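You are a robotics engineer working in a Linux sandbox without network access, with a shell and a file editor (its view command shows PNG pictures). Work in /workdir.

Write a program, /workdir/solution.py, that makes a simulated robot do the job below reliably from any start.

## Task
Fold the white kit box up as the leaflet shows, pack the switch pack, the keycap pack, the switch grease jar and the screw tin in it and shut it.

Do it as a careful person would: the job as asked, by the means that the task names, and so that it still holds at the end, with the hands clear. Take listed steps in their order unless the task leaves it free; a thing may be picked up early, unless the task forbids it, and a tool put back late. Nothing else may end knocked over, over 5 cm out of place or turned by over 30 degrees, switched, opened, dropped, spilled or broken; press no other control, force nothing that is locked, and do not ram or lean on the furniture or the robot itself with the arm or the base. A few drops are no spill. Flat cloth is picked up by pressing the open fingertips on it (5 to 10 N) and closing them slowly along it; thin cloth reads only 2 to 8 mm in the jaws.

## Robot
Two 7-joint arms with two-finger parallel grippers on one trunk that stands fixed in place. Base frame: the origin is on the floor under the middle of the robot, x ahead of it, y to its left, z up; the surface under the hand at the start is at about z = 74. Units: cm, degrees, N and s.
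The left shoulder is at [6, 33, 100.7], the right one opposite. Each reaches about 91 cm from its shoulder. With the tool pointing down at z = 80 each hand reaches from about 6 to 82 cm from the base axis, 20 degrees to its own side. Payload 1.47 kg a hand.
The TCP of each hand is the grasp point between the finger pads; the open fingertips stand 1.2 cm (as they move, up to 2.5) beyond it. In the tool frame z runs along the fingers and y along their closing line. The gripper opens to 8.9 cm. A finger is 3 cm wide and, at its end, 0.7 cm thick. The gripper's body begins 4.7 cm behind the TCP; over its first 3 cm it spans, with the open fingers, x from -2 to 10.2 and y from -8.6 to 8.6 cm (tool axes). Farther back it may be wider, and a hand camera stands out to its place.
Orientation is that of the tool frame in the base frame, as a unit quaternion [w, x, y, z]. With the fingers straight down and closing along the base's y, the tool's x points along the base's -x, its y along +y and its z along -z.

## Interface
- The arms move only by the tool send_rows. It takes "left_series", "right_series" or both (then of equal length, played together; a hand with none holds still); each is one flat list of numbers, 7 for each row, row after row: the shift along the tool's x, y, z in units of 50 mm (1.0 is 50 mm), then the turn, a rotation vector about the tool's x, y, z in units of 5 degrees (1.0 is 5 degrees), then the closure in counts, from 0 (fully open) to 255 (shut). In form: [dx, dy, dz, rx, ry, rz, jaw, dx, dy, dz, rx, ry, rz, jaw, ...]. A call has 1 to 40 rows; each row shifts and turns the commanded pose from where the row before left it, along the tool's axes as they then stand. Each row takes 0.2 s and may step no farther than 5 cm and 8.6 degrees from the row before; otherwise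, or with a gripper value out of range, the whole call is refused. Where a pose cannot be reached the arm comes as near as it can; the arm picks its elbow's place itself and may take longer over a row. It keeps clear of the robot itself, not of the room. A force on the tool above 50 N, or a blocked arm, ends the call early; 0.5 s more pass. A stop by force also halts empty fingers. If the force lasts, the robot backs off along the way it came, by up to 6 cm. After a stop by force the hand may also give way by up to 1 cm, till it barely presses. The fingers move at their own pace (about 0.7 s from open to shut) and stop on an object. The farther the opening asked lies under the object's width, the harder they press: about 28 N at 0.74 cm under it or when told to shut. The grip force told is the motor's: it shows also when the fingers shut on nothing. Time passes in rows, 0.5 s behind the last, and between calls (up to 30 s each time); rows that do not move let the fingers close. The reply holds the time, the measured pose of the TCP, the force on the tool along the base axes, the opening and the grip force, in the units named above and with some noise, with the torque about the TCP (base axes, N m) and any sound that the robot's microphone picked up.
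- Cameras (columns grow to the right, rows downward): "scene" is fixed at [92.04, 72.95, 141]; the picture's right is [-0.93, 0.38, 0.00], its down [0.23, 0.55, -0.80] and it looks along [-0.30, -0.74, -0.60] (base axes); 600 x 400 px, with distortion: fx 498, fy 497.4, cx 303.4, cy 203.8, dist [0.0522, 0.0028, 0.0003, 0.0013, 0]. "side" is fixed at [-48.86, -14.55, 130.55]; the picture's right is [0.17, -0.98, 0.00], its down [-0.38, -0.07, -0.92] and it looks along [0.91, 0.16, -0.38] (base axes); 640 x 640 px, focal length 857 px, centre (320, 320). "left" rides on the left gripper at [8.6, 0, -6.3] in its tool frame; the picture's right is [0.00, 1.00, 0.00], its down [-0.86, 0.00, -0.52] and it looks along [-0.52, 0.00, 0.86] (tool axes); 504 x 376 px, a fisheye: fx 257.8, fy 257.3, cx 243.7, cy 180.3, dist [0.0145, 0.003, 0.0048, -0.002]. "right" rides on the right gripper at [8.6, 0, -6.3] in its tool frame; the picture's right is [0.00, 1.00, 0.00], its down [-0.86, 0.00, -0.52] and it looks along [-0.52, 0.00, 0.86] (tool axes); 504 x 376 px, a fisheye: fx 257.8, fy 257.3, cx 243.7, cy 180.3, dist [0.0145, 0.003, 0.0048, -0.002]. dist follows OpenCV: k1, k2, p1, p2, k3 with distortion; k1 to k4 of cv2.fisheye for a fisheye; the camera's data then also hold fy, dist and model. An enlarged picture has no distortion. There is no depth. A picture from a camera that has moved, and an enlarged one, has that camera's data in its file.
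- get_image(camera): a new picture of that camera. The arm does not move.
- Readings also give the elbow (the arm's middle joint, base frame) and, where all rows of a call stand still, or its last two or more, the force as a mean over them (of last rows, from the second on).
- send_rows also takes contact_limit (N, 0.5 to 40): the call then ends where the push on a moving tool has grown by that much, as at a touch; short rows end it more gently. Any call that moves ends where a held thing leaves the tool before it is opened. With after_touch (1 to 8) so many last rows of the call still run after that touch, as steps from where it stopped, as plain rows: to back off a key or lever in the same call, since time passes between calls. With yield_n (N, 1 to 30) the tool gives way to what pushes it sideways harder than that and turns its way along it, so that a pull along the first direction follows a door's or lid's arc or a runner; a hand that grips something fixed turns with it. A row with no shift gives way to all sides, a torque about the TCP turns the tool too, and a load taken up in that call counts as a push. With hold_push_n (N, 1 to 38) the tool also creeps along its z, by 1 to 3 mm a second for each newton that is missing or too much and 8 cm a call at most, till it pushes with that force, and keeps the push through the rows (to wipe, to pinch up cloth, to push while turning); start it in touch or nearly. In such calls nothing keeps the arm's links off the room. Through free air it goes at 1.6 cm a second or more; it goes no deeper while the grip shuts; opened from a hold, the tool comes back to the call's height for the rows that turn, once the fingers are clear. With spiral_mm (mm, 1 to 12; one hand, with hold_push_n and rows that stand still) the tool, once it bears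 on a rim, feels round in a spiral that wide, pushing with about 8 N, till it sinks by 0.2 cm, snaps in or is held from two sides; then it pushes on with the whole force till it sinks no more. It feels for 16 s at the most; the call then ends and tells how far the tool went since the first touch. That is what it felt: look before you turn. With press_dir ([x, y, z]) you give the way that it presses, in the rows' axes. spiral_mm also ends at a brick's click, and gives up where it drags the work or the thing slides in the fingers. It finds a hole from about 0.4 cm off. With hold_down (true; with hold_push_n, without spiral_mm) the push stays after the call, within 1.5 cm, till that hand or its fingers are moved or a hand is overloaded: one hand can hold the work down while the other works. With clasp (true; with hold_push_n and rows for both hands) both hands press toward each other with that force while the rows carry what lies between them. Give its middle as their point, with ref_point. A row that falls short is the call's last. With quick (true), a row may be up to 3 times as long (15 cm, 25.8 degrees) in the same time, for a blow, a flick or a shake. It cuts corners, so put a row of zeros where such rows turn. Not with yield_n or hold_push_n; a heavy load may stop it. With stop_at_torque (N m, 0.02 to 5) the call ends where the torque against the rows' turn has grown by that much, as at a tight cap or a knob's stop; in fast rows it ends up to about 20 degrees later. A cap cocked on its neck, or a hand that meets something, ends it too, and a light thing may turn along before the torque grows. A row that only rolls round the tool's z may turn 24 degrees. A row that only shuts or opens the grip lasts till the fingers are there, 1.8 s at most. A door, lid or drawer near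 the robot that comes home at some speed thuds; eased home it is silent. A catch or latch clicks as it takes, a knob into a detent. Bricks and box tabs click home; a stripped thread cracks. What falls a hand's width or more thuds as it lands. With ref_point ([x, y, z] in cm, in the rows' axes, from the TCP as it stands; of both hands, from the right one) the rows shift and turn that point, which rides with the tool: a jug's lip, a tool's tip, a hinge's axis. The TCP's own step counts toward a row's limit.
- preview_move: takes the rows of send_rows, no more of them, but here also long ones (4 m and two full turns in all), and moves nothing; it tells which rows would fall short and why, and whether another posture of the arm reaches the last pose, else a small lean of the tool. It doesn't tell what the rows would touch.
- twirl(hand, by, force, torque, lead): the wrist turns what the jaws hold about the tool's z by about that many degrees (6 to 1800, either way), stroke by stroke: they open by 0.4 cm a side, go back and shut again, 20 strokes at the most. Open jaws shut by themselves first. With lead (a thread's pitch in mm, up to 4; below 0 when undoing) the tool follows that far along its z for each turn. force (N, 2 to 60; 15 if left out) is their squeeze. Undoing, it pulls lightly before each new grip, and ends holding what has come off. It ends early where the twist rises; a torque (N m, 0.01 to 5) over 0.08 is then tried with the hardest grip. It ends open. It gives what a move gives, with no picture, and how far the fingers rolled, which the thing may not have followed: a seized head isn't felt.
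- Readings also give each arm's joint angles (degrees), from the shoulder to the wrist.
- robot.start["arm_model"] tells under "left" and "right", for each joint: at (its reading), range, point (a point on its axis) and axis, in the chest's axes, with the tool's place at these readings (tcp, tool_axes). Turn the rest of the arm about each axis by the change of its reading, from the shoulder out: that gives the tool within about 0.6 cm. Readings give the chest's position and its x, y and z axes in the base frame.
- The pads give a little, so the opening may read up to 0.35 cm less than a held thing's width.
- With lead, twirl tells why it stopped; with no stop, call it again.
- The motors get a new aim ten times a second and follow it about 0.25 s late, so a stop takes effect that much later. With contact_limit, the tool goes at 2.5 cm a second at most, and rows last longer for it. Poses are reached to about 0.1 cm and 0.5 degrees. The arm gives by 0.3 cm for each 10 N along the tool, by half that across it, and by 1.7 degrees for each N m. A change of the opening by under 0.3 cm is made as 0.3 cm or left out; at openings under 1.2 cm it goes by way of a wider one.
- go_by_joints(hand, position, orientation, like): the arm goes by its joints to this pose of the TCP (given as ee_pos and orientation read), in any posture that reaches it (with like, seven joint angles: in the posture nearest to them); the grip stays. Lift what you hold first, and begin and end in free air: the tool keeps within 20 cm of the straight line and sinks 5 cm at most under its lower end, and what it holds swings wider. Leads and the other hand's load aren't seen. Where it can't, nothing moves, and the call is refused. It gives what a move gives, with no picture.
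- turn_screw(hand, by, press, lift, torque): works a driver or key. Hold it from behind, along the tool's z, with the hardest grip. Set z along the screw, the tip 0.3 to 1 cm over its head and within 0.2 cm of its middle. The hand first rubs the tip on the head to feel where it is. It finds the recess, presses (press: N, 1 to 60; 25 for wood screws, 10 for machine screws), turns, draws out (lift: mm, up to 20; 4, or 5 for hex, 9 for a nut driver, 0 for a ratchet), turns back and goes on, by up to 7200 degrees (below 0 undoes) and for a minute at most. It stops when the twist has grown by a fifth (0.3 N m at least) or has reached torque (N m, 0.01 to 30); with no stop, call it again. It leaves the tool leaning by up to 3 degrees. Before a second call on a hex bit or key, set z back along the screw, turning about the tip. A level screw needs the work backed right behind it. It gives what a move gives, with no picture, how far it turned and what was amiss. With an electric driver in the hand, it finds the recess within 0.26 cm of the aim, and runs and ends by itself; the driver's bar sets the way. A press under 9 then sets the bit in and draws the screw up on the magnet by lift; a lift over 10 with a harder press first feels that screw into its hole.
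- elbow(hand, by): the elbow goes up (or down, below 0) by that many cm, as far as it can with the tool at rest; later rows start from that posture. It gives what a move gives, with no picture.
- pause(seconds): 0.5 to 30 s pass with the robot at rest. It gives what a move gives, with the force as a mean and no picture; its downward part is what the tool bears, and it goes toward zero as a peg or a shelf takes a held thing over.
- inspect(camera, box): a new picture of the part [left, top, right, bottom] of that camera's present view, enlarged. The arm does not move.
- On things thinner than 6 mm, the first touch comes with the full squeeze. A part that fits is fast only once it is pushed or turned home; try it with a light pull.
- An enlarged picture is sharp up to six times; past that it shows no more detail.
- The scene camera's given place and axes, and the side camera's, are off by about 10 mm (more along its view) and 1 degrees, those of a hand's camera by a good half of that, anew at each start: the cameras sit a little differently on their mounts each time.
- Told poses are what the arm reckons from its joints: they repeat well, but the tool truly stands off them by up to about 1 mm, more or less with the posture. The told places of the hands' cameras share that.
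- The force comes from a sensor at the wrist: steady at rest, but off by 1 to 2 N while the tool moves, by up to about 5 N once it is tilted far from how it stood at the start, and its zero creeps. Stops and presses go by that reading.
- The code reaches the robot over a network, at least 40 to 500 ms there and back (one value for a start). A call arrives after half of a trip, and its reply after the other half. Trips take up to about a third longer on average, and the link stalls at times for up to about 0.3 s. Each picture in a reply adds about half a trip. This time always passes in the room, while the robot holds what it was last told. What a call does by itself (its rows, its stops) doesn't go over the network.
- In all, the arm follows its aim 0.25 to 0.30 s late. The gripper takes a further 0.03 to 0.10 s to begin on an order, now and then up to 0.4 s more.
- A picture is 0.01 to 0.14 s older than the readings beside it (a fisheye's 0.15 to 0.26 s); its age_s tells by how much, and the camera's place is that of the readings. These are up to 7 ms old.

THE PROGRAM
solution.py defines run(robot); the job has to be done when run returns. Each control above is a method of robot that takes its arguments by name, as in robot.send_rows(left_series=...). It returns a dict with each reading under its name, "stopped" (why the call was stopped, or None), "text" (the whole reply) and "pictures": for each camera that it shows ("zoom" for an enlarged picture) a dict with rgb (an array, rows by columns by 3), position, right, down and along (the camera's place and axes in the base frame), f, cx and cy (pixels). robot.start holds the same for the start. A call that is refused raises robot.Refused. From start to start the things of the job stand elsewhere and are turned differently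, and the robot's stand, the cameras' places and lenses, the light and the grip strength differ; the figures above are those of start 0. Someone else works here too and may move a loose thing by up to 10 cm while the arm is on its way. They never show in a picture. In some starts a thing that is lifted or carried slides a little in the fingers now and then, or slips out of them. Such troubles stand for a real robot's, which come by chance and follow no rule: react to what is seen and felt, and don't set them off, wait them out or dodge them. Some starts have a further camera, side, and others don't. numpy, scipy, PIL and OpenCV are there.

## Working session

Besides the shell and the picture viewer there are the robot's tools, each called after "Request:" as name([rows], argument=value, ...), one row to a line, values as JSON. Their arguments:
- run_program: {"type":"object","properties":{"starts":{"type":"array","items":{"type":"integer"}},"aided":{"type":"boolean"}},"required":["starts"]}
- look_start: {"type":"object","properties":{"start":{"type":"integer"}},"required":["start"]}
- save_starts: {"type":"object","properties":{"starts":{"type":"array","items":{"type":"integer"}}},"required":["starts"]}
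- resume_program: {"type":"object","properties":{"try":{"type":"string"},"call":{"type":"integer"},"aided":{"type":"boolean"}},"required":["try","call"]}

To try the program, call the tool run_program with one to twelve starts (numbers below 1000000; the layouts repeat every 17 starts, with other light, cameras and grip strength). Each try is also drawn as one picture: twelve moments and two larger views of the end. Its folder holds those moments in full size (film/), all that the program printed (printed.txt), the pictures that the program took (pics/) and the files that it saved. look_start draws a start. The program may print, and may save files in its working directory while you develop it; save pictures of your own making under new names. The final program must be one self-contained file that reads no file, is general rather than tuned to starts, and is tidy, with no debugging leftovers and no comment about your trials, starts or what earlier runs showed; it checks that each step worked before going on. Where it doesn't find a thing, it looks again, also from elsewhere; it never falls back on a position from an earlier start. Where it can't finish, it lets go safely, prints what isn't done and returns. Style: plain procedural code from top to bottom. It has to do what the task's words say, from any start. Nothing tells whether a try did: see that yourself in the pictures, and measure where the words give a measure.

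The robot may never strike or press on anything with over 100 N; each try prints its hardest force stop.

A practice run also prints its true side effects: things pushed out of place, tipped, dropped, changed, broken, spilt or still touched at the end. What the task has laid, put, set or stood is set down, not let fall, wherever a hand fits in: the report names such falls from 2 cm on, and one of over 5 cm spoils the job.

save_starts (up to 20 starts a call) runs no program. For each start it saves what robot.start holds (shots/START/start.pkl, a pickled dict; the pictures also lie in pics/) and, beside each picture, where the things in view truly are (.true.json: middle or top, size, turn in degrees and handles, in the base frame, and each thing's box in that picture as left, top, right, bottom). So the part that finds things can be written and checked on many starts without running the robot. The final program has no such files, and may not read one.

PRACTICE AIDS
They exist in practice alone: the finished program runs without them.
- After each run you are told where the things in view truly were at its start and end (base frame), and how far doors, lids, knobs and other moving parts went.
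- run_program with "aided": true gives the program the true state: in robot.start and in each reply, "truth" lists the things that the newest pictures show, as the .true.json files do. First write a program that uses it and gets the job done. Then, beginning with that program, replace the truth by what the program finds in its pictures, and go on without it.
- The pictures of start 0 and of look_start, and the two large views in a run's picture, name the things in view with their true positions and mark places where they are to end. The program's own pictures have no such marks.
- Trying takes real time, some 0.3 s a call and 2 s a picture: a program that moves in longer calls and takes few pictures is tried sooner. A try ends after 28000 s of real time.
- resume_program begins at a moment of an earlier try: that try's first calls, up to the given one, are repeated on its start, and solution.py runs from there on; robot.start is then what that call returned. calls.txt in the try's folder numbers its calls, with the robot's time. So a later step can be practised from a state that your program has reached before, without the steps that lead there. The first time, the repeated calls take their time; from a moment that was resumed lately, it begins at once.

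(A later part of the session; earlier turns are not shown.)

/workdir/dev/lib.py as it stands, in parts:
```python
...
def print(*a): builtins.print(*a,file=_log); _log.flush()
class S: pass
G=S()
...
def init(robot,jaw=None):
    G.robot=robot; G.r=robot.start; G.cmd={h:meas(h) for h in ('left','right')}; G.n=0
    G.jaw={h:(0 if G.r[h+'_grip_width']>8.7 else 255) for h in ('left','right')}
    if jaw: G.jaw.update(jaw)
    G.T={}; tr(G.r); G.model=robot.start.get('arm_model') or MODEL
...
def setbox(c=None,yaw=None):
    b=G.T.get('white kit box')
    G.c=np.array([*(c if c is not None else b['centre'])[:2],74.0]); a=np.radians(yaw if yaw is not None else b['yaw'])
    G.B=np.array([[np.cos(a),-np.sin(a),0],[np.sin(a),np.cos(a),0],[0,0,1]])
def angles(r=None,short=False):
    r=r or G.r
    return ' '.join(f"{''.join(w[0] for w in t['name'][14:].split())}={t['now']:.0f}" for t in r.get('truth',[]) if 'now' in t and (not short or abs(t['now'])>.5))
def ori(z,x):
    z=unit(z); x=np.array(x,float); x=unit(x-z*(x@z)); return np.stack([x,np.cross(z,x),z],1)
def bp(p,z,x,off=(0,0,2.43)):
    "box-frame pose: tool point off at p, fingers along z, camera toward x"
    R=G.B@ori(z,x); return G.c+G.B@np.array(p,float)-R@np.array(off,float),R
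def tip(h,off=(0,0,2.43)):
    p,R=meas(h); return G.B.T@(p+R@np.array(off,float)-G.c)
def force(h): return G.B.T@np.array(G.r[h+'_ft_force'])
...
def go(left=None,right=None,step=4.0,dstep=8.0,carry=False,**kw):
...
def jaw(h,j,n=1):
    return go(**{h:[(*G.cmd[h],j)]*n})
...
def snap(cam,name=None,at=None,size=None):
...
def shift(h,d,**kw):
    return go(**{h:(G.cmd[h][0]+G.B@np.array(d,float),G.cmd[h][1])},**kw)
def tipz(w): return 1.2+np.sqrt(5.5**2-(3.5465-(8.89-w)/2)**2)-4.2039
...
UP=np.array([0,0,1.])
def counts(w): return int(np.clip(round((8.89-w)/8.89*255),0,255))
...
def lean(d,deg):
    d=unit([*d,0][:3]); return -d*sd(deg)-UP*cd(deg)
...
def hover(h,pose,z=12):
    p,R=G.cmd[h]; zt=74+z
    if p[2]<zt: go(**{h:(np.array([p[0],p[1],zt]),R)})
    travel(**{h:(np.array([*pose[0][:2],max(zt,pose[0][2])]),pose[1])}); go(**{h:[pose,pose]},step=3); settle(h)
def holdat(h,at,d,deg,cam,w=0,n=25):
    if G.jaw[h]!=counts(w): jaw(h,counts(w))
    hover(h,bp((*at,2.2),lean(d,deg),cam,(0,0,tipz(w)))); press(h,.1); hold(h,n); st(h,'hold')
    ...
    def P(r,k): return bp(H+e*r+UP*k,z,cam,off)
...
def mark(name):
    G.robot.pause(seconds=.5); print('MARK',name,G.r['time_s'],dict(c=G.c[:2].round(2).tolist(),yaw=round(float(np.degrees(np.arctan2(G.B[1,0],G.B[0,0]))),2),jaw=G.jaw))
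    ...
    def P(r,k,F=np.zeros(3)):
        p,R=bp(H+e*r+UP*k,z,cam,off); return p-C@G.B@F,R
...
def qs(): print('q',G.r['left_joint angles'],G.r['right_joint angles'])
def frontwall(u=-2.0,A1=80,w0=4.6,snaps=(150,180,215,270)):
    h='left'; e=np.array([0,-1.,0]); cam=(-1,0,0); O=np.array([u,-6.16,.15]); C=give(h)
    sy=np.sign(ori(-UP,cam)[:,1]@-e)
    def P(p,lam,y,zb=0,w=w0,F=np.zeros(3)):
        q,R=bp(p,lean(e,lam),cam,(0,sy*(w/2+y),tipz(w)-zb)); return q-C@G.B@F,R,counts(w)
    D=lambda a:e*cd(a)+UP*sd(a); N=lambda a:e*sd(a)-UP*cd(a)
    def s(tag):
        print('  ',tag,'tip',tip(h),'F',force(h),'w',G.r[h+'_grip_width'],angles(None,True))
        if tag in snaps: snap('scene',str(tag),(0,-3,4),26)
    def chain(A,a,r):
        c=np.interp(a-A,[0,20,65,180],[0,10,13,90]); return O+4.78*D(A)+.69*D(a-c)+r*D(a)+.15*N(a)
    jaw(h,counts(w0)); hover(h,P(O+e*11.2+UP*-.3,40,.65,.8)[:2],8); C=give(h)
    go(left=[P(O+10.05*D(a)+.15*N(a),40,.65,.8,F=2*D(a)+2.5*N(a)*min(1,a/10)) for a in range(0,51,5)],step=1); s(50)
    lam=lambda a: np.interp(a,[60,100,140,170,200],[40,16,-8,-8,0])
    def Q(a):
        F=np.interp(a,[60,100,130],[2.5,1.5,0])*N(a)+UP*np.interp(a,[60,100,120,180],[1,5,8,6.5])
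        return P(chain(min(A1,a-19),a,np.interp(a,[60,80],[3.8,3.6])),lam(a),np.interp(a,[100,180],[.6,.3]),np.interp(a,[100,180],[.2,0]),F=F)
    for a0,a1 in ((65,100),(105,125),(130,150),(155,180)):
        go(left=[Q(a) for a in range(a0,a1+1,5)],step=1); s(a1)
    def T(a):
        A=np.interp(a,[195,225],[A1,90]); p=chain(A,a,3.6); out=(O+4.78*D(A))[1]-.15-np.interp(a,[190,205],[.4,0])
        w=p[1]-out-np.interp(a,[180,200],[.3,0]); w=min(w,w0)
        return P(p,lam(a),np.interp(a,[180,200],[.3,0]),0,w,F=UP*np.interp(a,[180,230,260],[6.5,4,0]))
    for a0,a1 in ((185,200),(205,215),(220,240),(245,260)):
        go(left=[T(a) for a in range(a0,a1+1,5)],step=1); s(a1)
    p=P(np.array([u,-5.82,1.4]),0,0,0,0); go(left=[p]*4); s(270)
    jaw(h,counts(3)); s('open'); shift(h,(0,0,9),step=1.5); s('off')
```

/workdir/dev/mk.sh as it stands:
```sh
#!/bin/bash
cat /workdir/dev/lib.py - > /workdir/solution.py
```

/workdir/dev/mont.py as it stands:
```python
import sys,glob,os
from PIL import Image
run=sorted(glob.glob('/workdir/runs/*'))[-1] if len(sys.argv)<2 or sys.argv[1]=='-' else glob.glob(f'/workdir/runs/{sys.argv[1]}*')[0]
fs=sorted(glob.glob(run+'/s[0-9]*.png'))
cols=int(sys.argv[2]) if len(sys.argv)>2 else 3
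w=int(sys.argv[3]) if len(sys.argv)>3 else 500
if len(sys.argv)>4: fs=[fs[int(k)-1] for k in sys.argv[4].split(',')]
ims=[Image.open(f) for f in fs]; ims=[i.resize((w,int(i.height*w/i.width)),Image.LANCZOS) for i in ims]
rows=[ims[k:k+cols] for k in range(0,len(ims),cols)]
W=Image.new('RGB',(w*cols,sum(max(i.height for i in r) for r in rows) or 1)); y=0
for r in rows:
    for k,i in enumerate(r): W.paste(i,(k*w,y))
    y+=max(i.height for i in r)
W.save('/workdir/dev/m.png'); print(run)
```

View /workdir/dev/m.png

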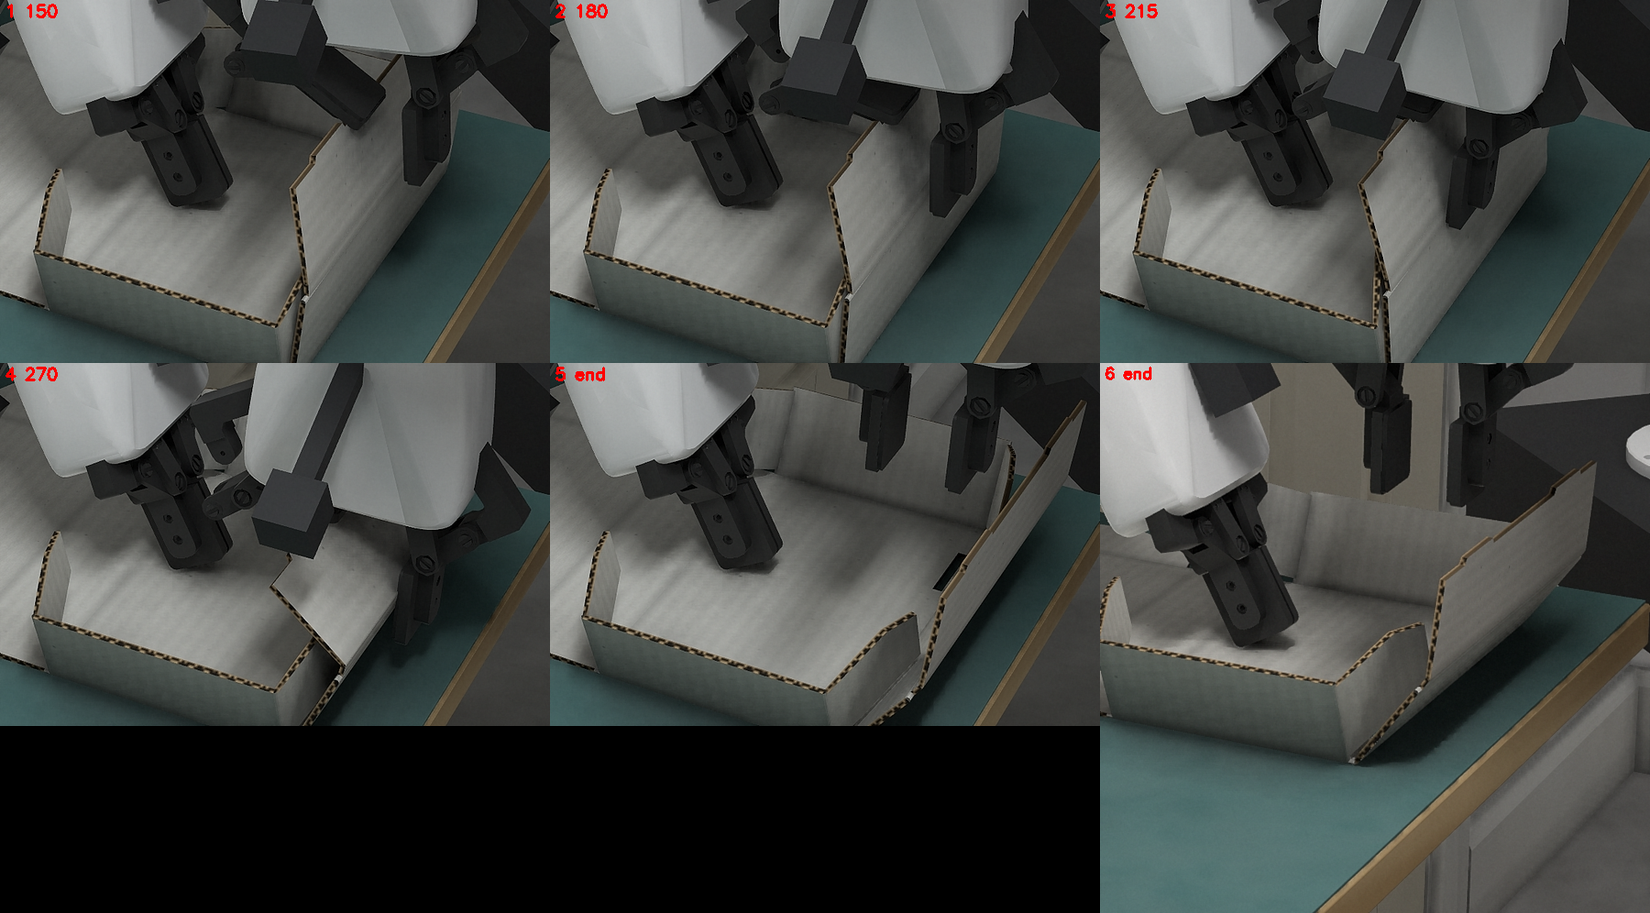

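```bash
cd /workdir; python3 - <<'E'
s=open('dev/lib.py').read()
s=s.replace("def P(p,lam,y,zb=0,w=w0,F=np.zeros(3)):\n        q,R=bp(p,lean(e,lam)","def P(p,lam,y,zb=0,w=0,F=np.zeros(3)):\n        q,R=bp(p,lean(e,lam)")
s=s.replace("jaw(h,counts(w0)); hover(h,P(O+e*11.2","hover(h,P(O+e*11.2")
s=s.replace("""    def T(a):
""","""    if stop==180: return
    go(left=[P(chain(A1,180,3.6-.3*w/w0),lam(180),.3,0,w,F=UP*6.5) for w in np.linspace(.9,w0,9)]+[P(chain(A1,180,3.3),lam(180),.3,0,w0,F=UP*6.5)]*2,step=1); s(181)
    def T(a):
""")
s=s.replace("snaps=(150,180,215,270))","snaps=(150,180,181,215,270),stop=0)")
open('dev/lib.py','w').write(s)
E
dev/mk.sh <<'E'
def run(robot):
    init(robot,dict(left=255,right=255)); setbox((40.0,-10.5),-135.7)
    holdat('right',(1,3),(0,1),30,(0,1,0),n=30)
    frontwall(); qs(); snap('scene','end',(0,-3,4),26); mark('over')
E
```

```text
(no output)
```

Request:
resume_program(try="022_start7", call=109, aided=true)

```text
start 7: the program ran to its end; ended at 256 s after 29 calls; force stops 0; side effects: parts box is still touched; picture: runs/025_start7/film.png
truly, at the start (base frame, cm): white kit box middle [44.2, -10.4, 74.1], turned -136.0 degrees; switch pack middle [61.3, 1.4, 74.9], turned -37.0 degrees; white kit box inside top [44.3, -10.5, 74.3], turned -136.0 degrees; keycap pack middle [64.4, 8.9, 74.8], turned 129.0 degrees; switch grease jar middle [72.3, 13.4, 75.0], turned -65.0 degrees; screw tin middle [78.7, 18.2, 74.8], turned -49.0 degrees; white kit box right back ear middle [41.2, -25.3, 74.1], turned to 0.0 degrees (shut 90.0, open 0.0); white kit box back wall middle [50.2, -16.5, 74.1], turned to -0.0 degrees (shut 90.0, open 0.0); white kit box right side middle [35.2, -19.2, 74.1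], turned to 0.0 degrees (shut 90.0, open 0.0); white kit box right lid wing middle [47.8, -30.5, 74.1], turned to 0.0 degrees (shut 90.0, open 0.0); white kit box lid middle [55.8, -22.3, 74.1], turned to -0.0 degrees (shut 90.0, open 0.0); white kit box front wall middle [38.2, -4.3, 74.1], turned to -0.0 degrees (shut 90.0, open 0.0); white kit box right front ear middle [29.1, -12.9, 74.1], turned to -0.0 degrees (shut 90.0, open 0.0); white kit box wall top middle [36.3, -2.3, 74.1], turned to -0.0 degrees (shut 90.0, open 0.0); white kit box left back ear middle [59.1, -7.7, 74.1], turned to 0.0 degrees (shut 90.0, open 0.0); white kit box left side middle [53.2, -1.6, 74.1], turned to 0.0 degrees (shut 90.0, open 0.0)
truly, at the end (base frame, cm): white kit box middle [40.0, -10.6, 74.1], turned -136.0 degrees; switch pack middle [61.3, 1.4, 74.9], turned -37.0 degrees; white kit box inside top [40.1, -10.7, 74.3], turned -136.0 degrees; keycap pack middle [64.4, 8.9, 74.8], turned 129.0 degrees; switch grease jar middle [72.3, 13.4, 75.0], turned -65.0 degrees; screw tin middle [78.7, 18.2, 74.8], turned -49.0 degrees; white kit box back wall middle [46.0, -16.7, 74.1], turned to 0.2 degrees (shut 90.0, open 0.0); white kit box inner wall middle [34.9, -5.3, 80.0], turned to 34.2 degrees (shut 90.0, open 0.0); white kit box right back ear middle [38.6, -21.2, 77.2], turned to 72.2 degrees (shut 90.0, open 0.0); white kit box wall top middle [33.6, -4.0, 78.2], turned to 54.8 degrees (shut 90.0, open 0.0); white kit box left back ear middle [50.6, -9.4, 77.2], turned to 73.5 degrees (shut 90.0, open 0.0); white kit box right side middle [32.2, -18.2, 76.5], turned to 73.1 degrees (shut 90.0, open 0.0); white kit box front wall middle [34.6, -5.1, 76.0], turned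 to 49.6 degrees (shut 90.0, open 0.0); white kit box left front ear middle [41.2, -0.1, 77.3], turned to 73.4 degrees (shut 90.0, open 0.0); white kit box left side middle [47.8, -3.0, 76.5], turned to 72.9 degrees (shut 90.0, open 0.0); white kit box lid middle [51.6, -22.5, 74.2], turned to -0.1 degrees (shut 90.0, open 0.0)
truly, parts that move: white kit box right back ear turns from 90 (shut) to 0 (open) degrees: 0 at the start, 0 to 72.3 on the way, 72.2 at the end; white kit box back wall turns from 90 (shut) to 0 (open) degrees: -0 at the start, -0 to 0.2 on the way, 0.2 at the end; white kit box right side turns from 90 (shut) to 0 (open) degrees: 0 at the start, 0 to 91.2 on the way, 73.1 at the end; white kit box right lid wing turns from 90 (shut) to 0 (open) degrees: 0 at the start, 0 to 0 on the way, 0 at the end; white kit box lid turns from 90 (shut) to 0 (open) degrees: -0 at the start, -0.1 to -0 on the way, -0.1 at the end; white kit box front wall turns from 90 (shut) to 0 (open) degrees: -0 at the start, -0 to 89.1 on the way, 49.6 at the end; white kit box right front ear turns from 90 (shut) to 0 (open) degrees: -0 at the start, -0 to 113.6 on the way, 89.5 at the end; white kit box wall top turns from 90 (shut) to 0 (open) degrees: -0 at the start, -0 to 97.8 on the way, 54.8 at the end
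```

```bash
cd /workdir; d=$(ls -d runs/* | tail -1); grep -v ^snap $d/log.txt | cut -c1-200; tail -1 $d/calls.txt; python3 dev/mont.py - 3 550
```

```text
hold right tip [0.96 3.04 1.  ] F [-0.68 -2.55 31.6 ] w 0.0 rbe=72 lbe=74 rs=73 ls=73 rfe=72 lfe=72
   50 tip [ -1.98 -12.61   6.77] F [-1.66 -2.85 -0.8 ] w 0.0 iw=9 wt=10 rbe=72 fw=42 lbe=74 rs=73 lfe=72 ls=73
   100 tip [-1.93 -7.07  8.73] F [-0.75 -2.34  3.7 ] w 0.0 iw=12 wt=26 rbe=72 fw=70 lbe=74 lfe=81 rs=68 ls=68
   125 tip [-1.98 -5.39  8.34] F [-0.06 -1.06  6.  ] w 0.0 iw=15 wt=38 rbe=72 fw=76 lfe=84 lbe=74 rs=68 rfe=84
   150 tip [-1.95 -3.93  7.32] F [-0.07 -0.21  7.  ] w 0.0 iw=15 wt=53 rbe=72 fw=81 lfe=99 lbe=74 rs=70 rfe=99 ls=70
   180 tip [-1.95 -2.92  5.85] F [ 0.73  3.62 10.5 ] w 0.0 iw=16 wt=69 fw=86 rbe=72 lfe=114 lbe=74 rs=81 ls=80 rfe=114
   181 tip [-1.96 -5.65  5.62] F [-0.02  1.56  6.8 ] w 4.64 wt=79 iw=15 fw=82 rbe=72 lfe=107 lbe=74 rs=85 rfe=107 ls=85
   200 tip [-1.94 -4.88  4.19] F [-0.23  1.62  6.3 ] w 4.48 wt=93 iw=16 fw=84 lfe=97 rbe=72 lbe=74 rfe=89 rs=91 ls=92
   215 tip [-1.95 -4.61  3.35] F [-0.43  0.28  7.1 ] w 3.96 wt=92 iw=31 fw=87 lfe=90 rbe=72 lbe=74 rfe=89 ls=90 rs=90
   240 tip [-1.96 -4.88  2.38] F [-0.12 -1.7   8.4 ] w 2.84 wt=98 iw=45 fw=89 lfe=90 rbe=72 lbe=74 rfe=90 ls=90 rs=90
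   260 tip [-1.98 -5.26  1.95] F [-0.23  1.06  7.5 ] w 2.12 wt=97 iw=62 fw=89 lfe=90 rbe=72 lbe=74 rfe=90 ls=90 rs=90
   270 tip [-1.98 -5.3   1.95] F [0.42 5.73 8.6 ] w 2.04 wt=94 iw=66 fw=89 lfe=90 rbe=72 lbe=74 rfe=90 ls=90 rs=90
   open tip [-1.95 -5.24  2.11] F [-0.52  1.76  2.4 ] w 3.04 wt=92 iw=58 fw=88 lfe=90 rbe=72 lbe=74 rfe=90 ls=89 rs=90
   off tip [-1.95 -5.8  10.41] F [ 0.07  0.35 -0.4 ] w 3.0 iw=34 rbe=72 wt=55 lbe=74 rs=73 fw=50 lfe=73 ls=73
q [117.3, 34.0, -74.4, 117.9, 39.2, 58.6, 67.0] [17.5, 19.2, -2.0, 129.3, 35.6, 51.9, 33.4]
MARK over 254.3 {'c': [40.0, -10.5], 'yaw': -135.7, 'jaw': {'left': 169, 'right': 255}}
138 255.8 s pause
/workdir/runs/025_start7
```

View /workdir/dev/m.png

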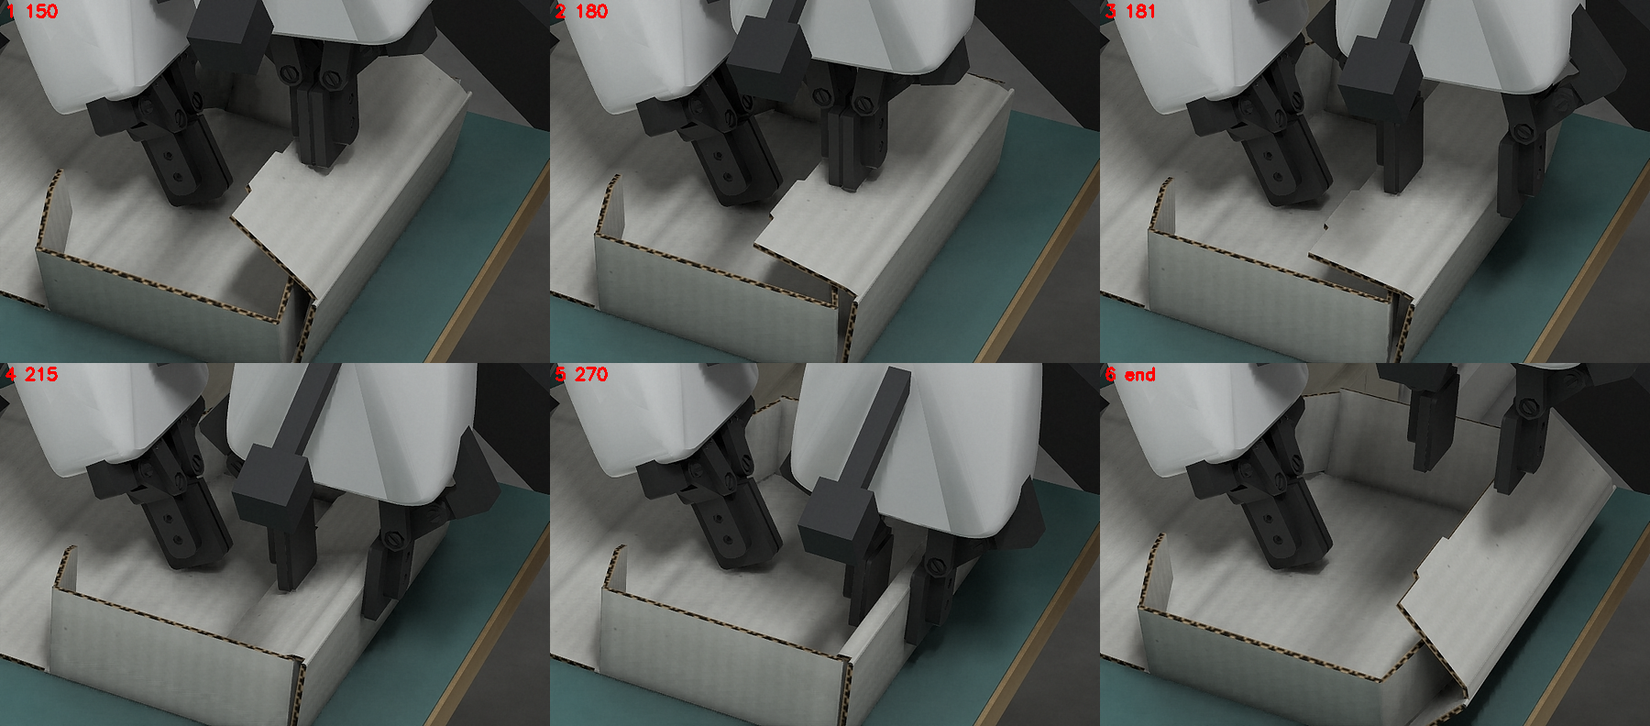

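```bash
cd /workdir; tail -14 runs/025_start7/calls.txt | tr '\n' ';'; dev/mk.sh <<'E'
def run(robot):
    init(robot,dict(left=255,right=255)); setbox((40.0,-10.5),-135.7)
    h='left'; e=np.array([0,-1.,0]); cam=(-1,0,0); sy=np.sign(ori(-UP,cam)[:,1]@-e)
    def s(tag): print('  ',tag,'tip',tip(h),'F',force(h),'w',G.r[h+'_grip_width'],G.r[h+'_gripper_force'],angles(None,True))
    G.cmd[h]=bp((-2,-5.82,1.4),-UP,cam)
    def P(lam,z):
        w=G.r[h+'_grip_width']; return bp((-2,-6.33,z),lean(e,lam),cam,(0,-sy*w/2,tipz(w)))
    go(left=[P(0,2.0)]*2); s('level')
    go(left=[P(0,2.4)]*2); s('up')
    go(left=[P(0,2.8)]*2); s('up')
    for lam in (6,12,0,-8,0):
        go(left=[P(lam,2.4)]*2,dstep=2); s(lam)
    snap('scene','rock',(0,-3,4),26)
    go(left=[P(0,1.9)]*2); s('down')
    jaw(h,counts(3)); s('open'); shift(h,(0,0,9),step=1.5); s('off');snap('scene','rock',(0,-3,4),26)
E
```

```text
125 239.3 s inspect;126 242.4 s send_rows;127 242.6 s inspect;128 244.3 s send_rows;129 245.6 s send_rows;130 245.7 s inspect;131 247.6 s send_rows;132 249.1 s send_rows;133 250.5 s send_rows;134 250.7 s inspect;135 252.4 s send_rows;136 254.3 s send_rows;137 254.4 s inspect;138 255.8 s pause;
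```

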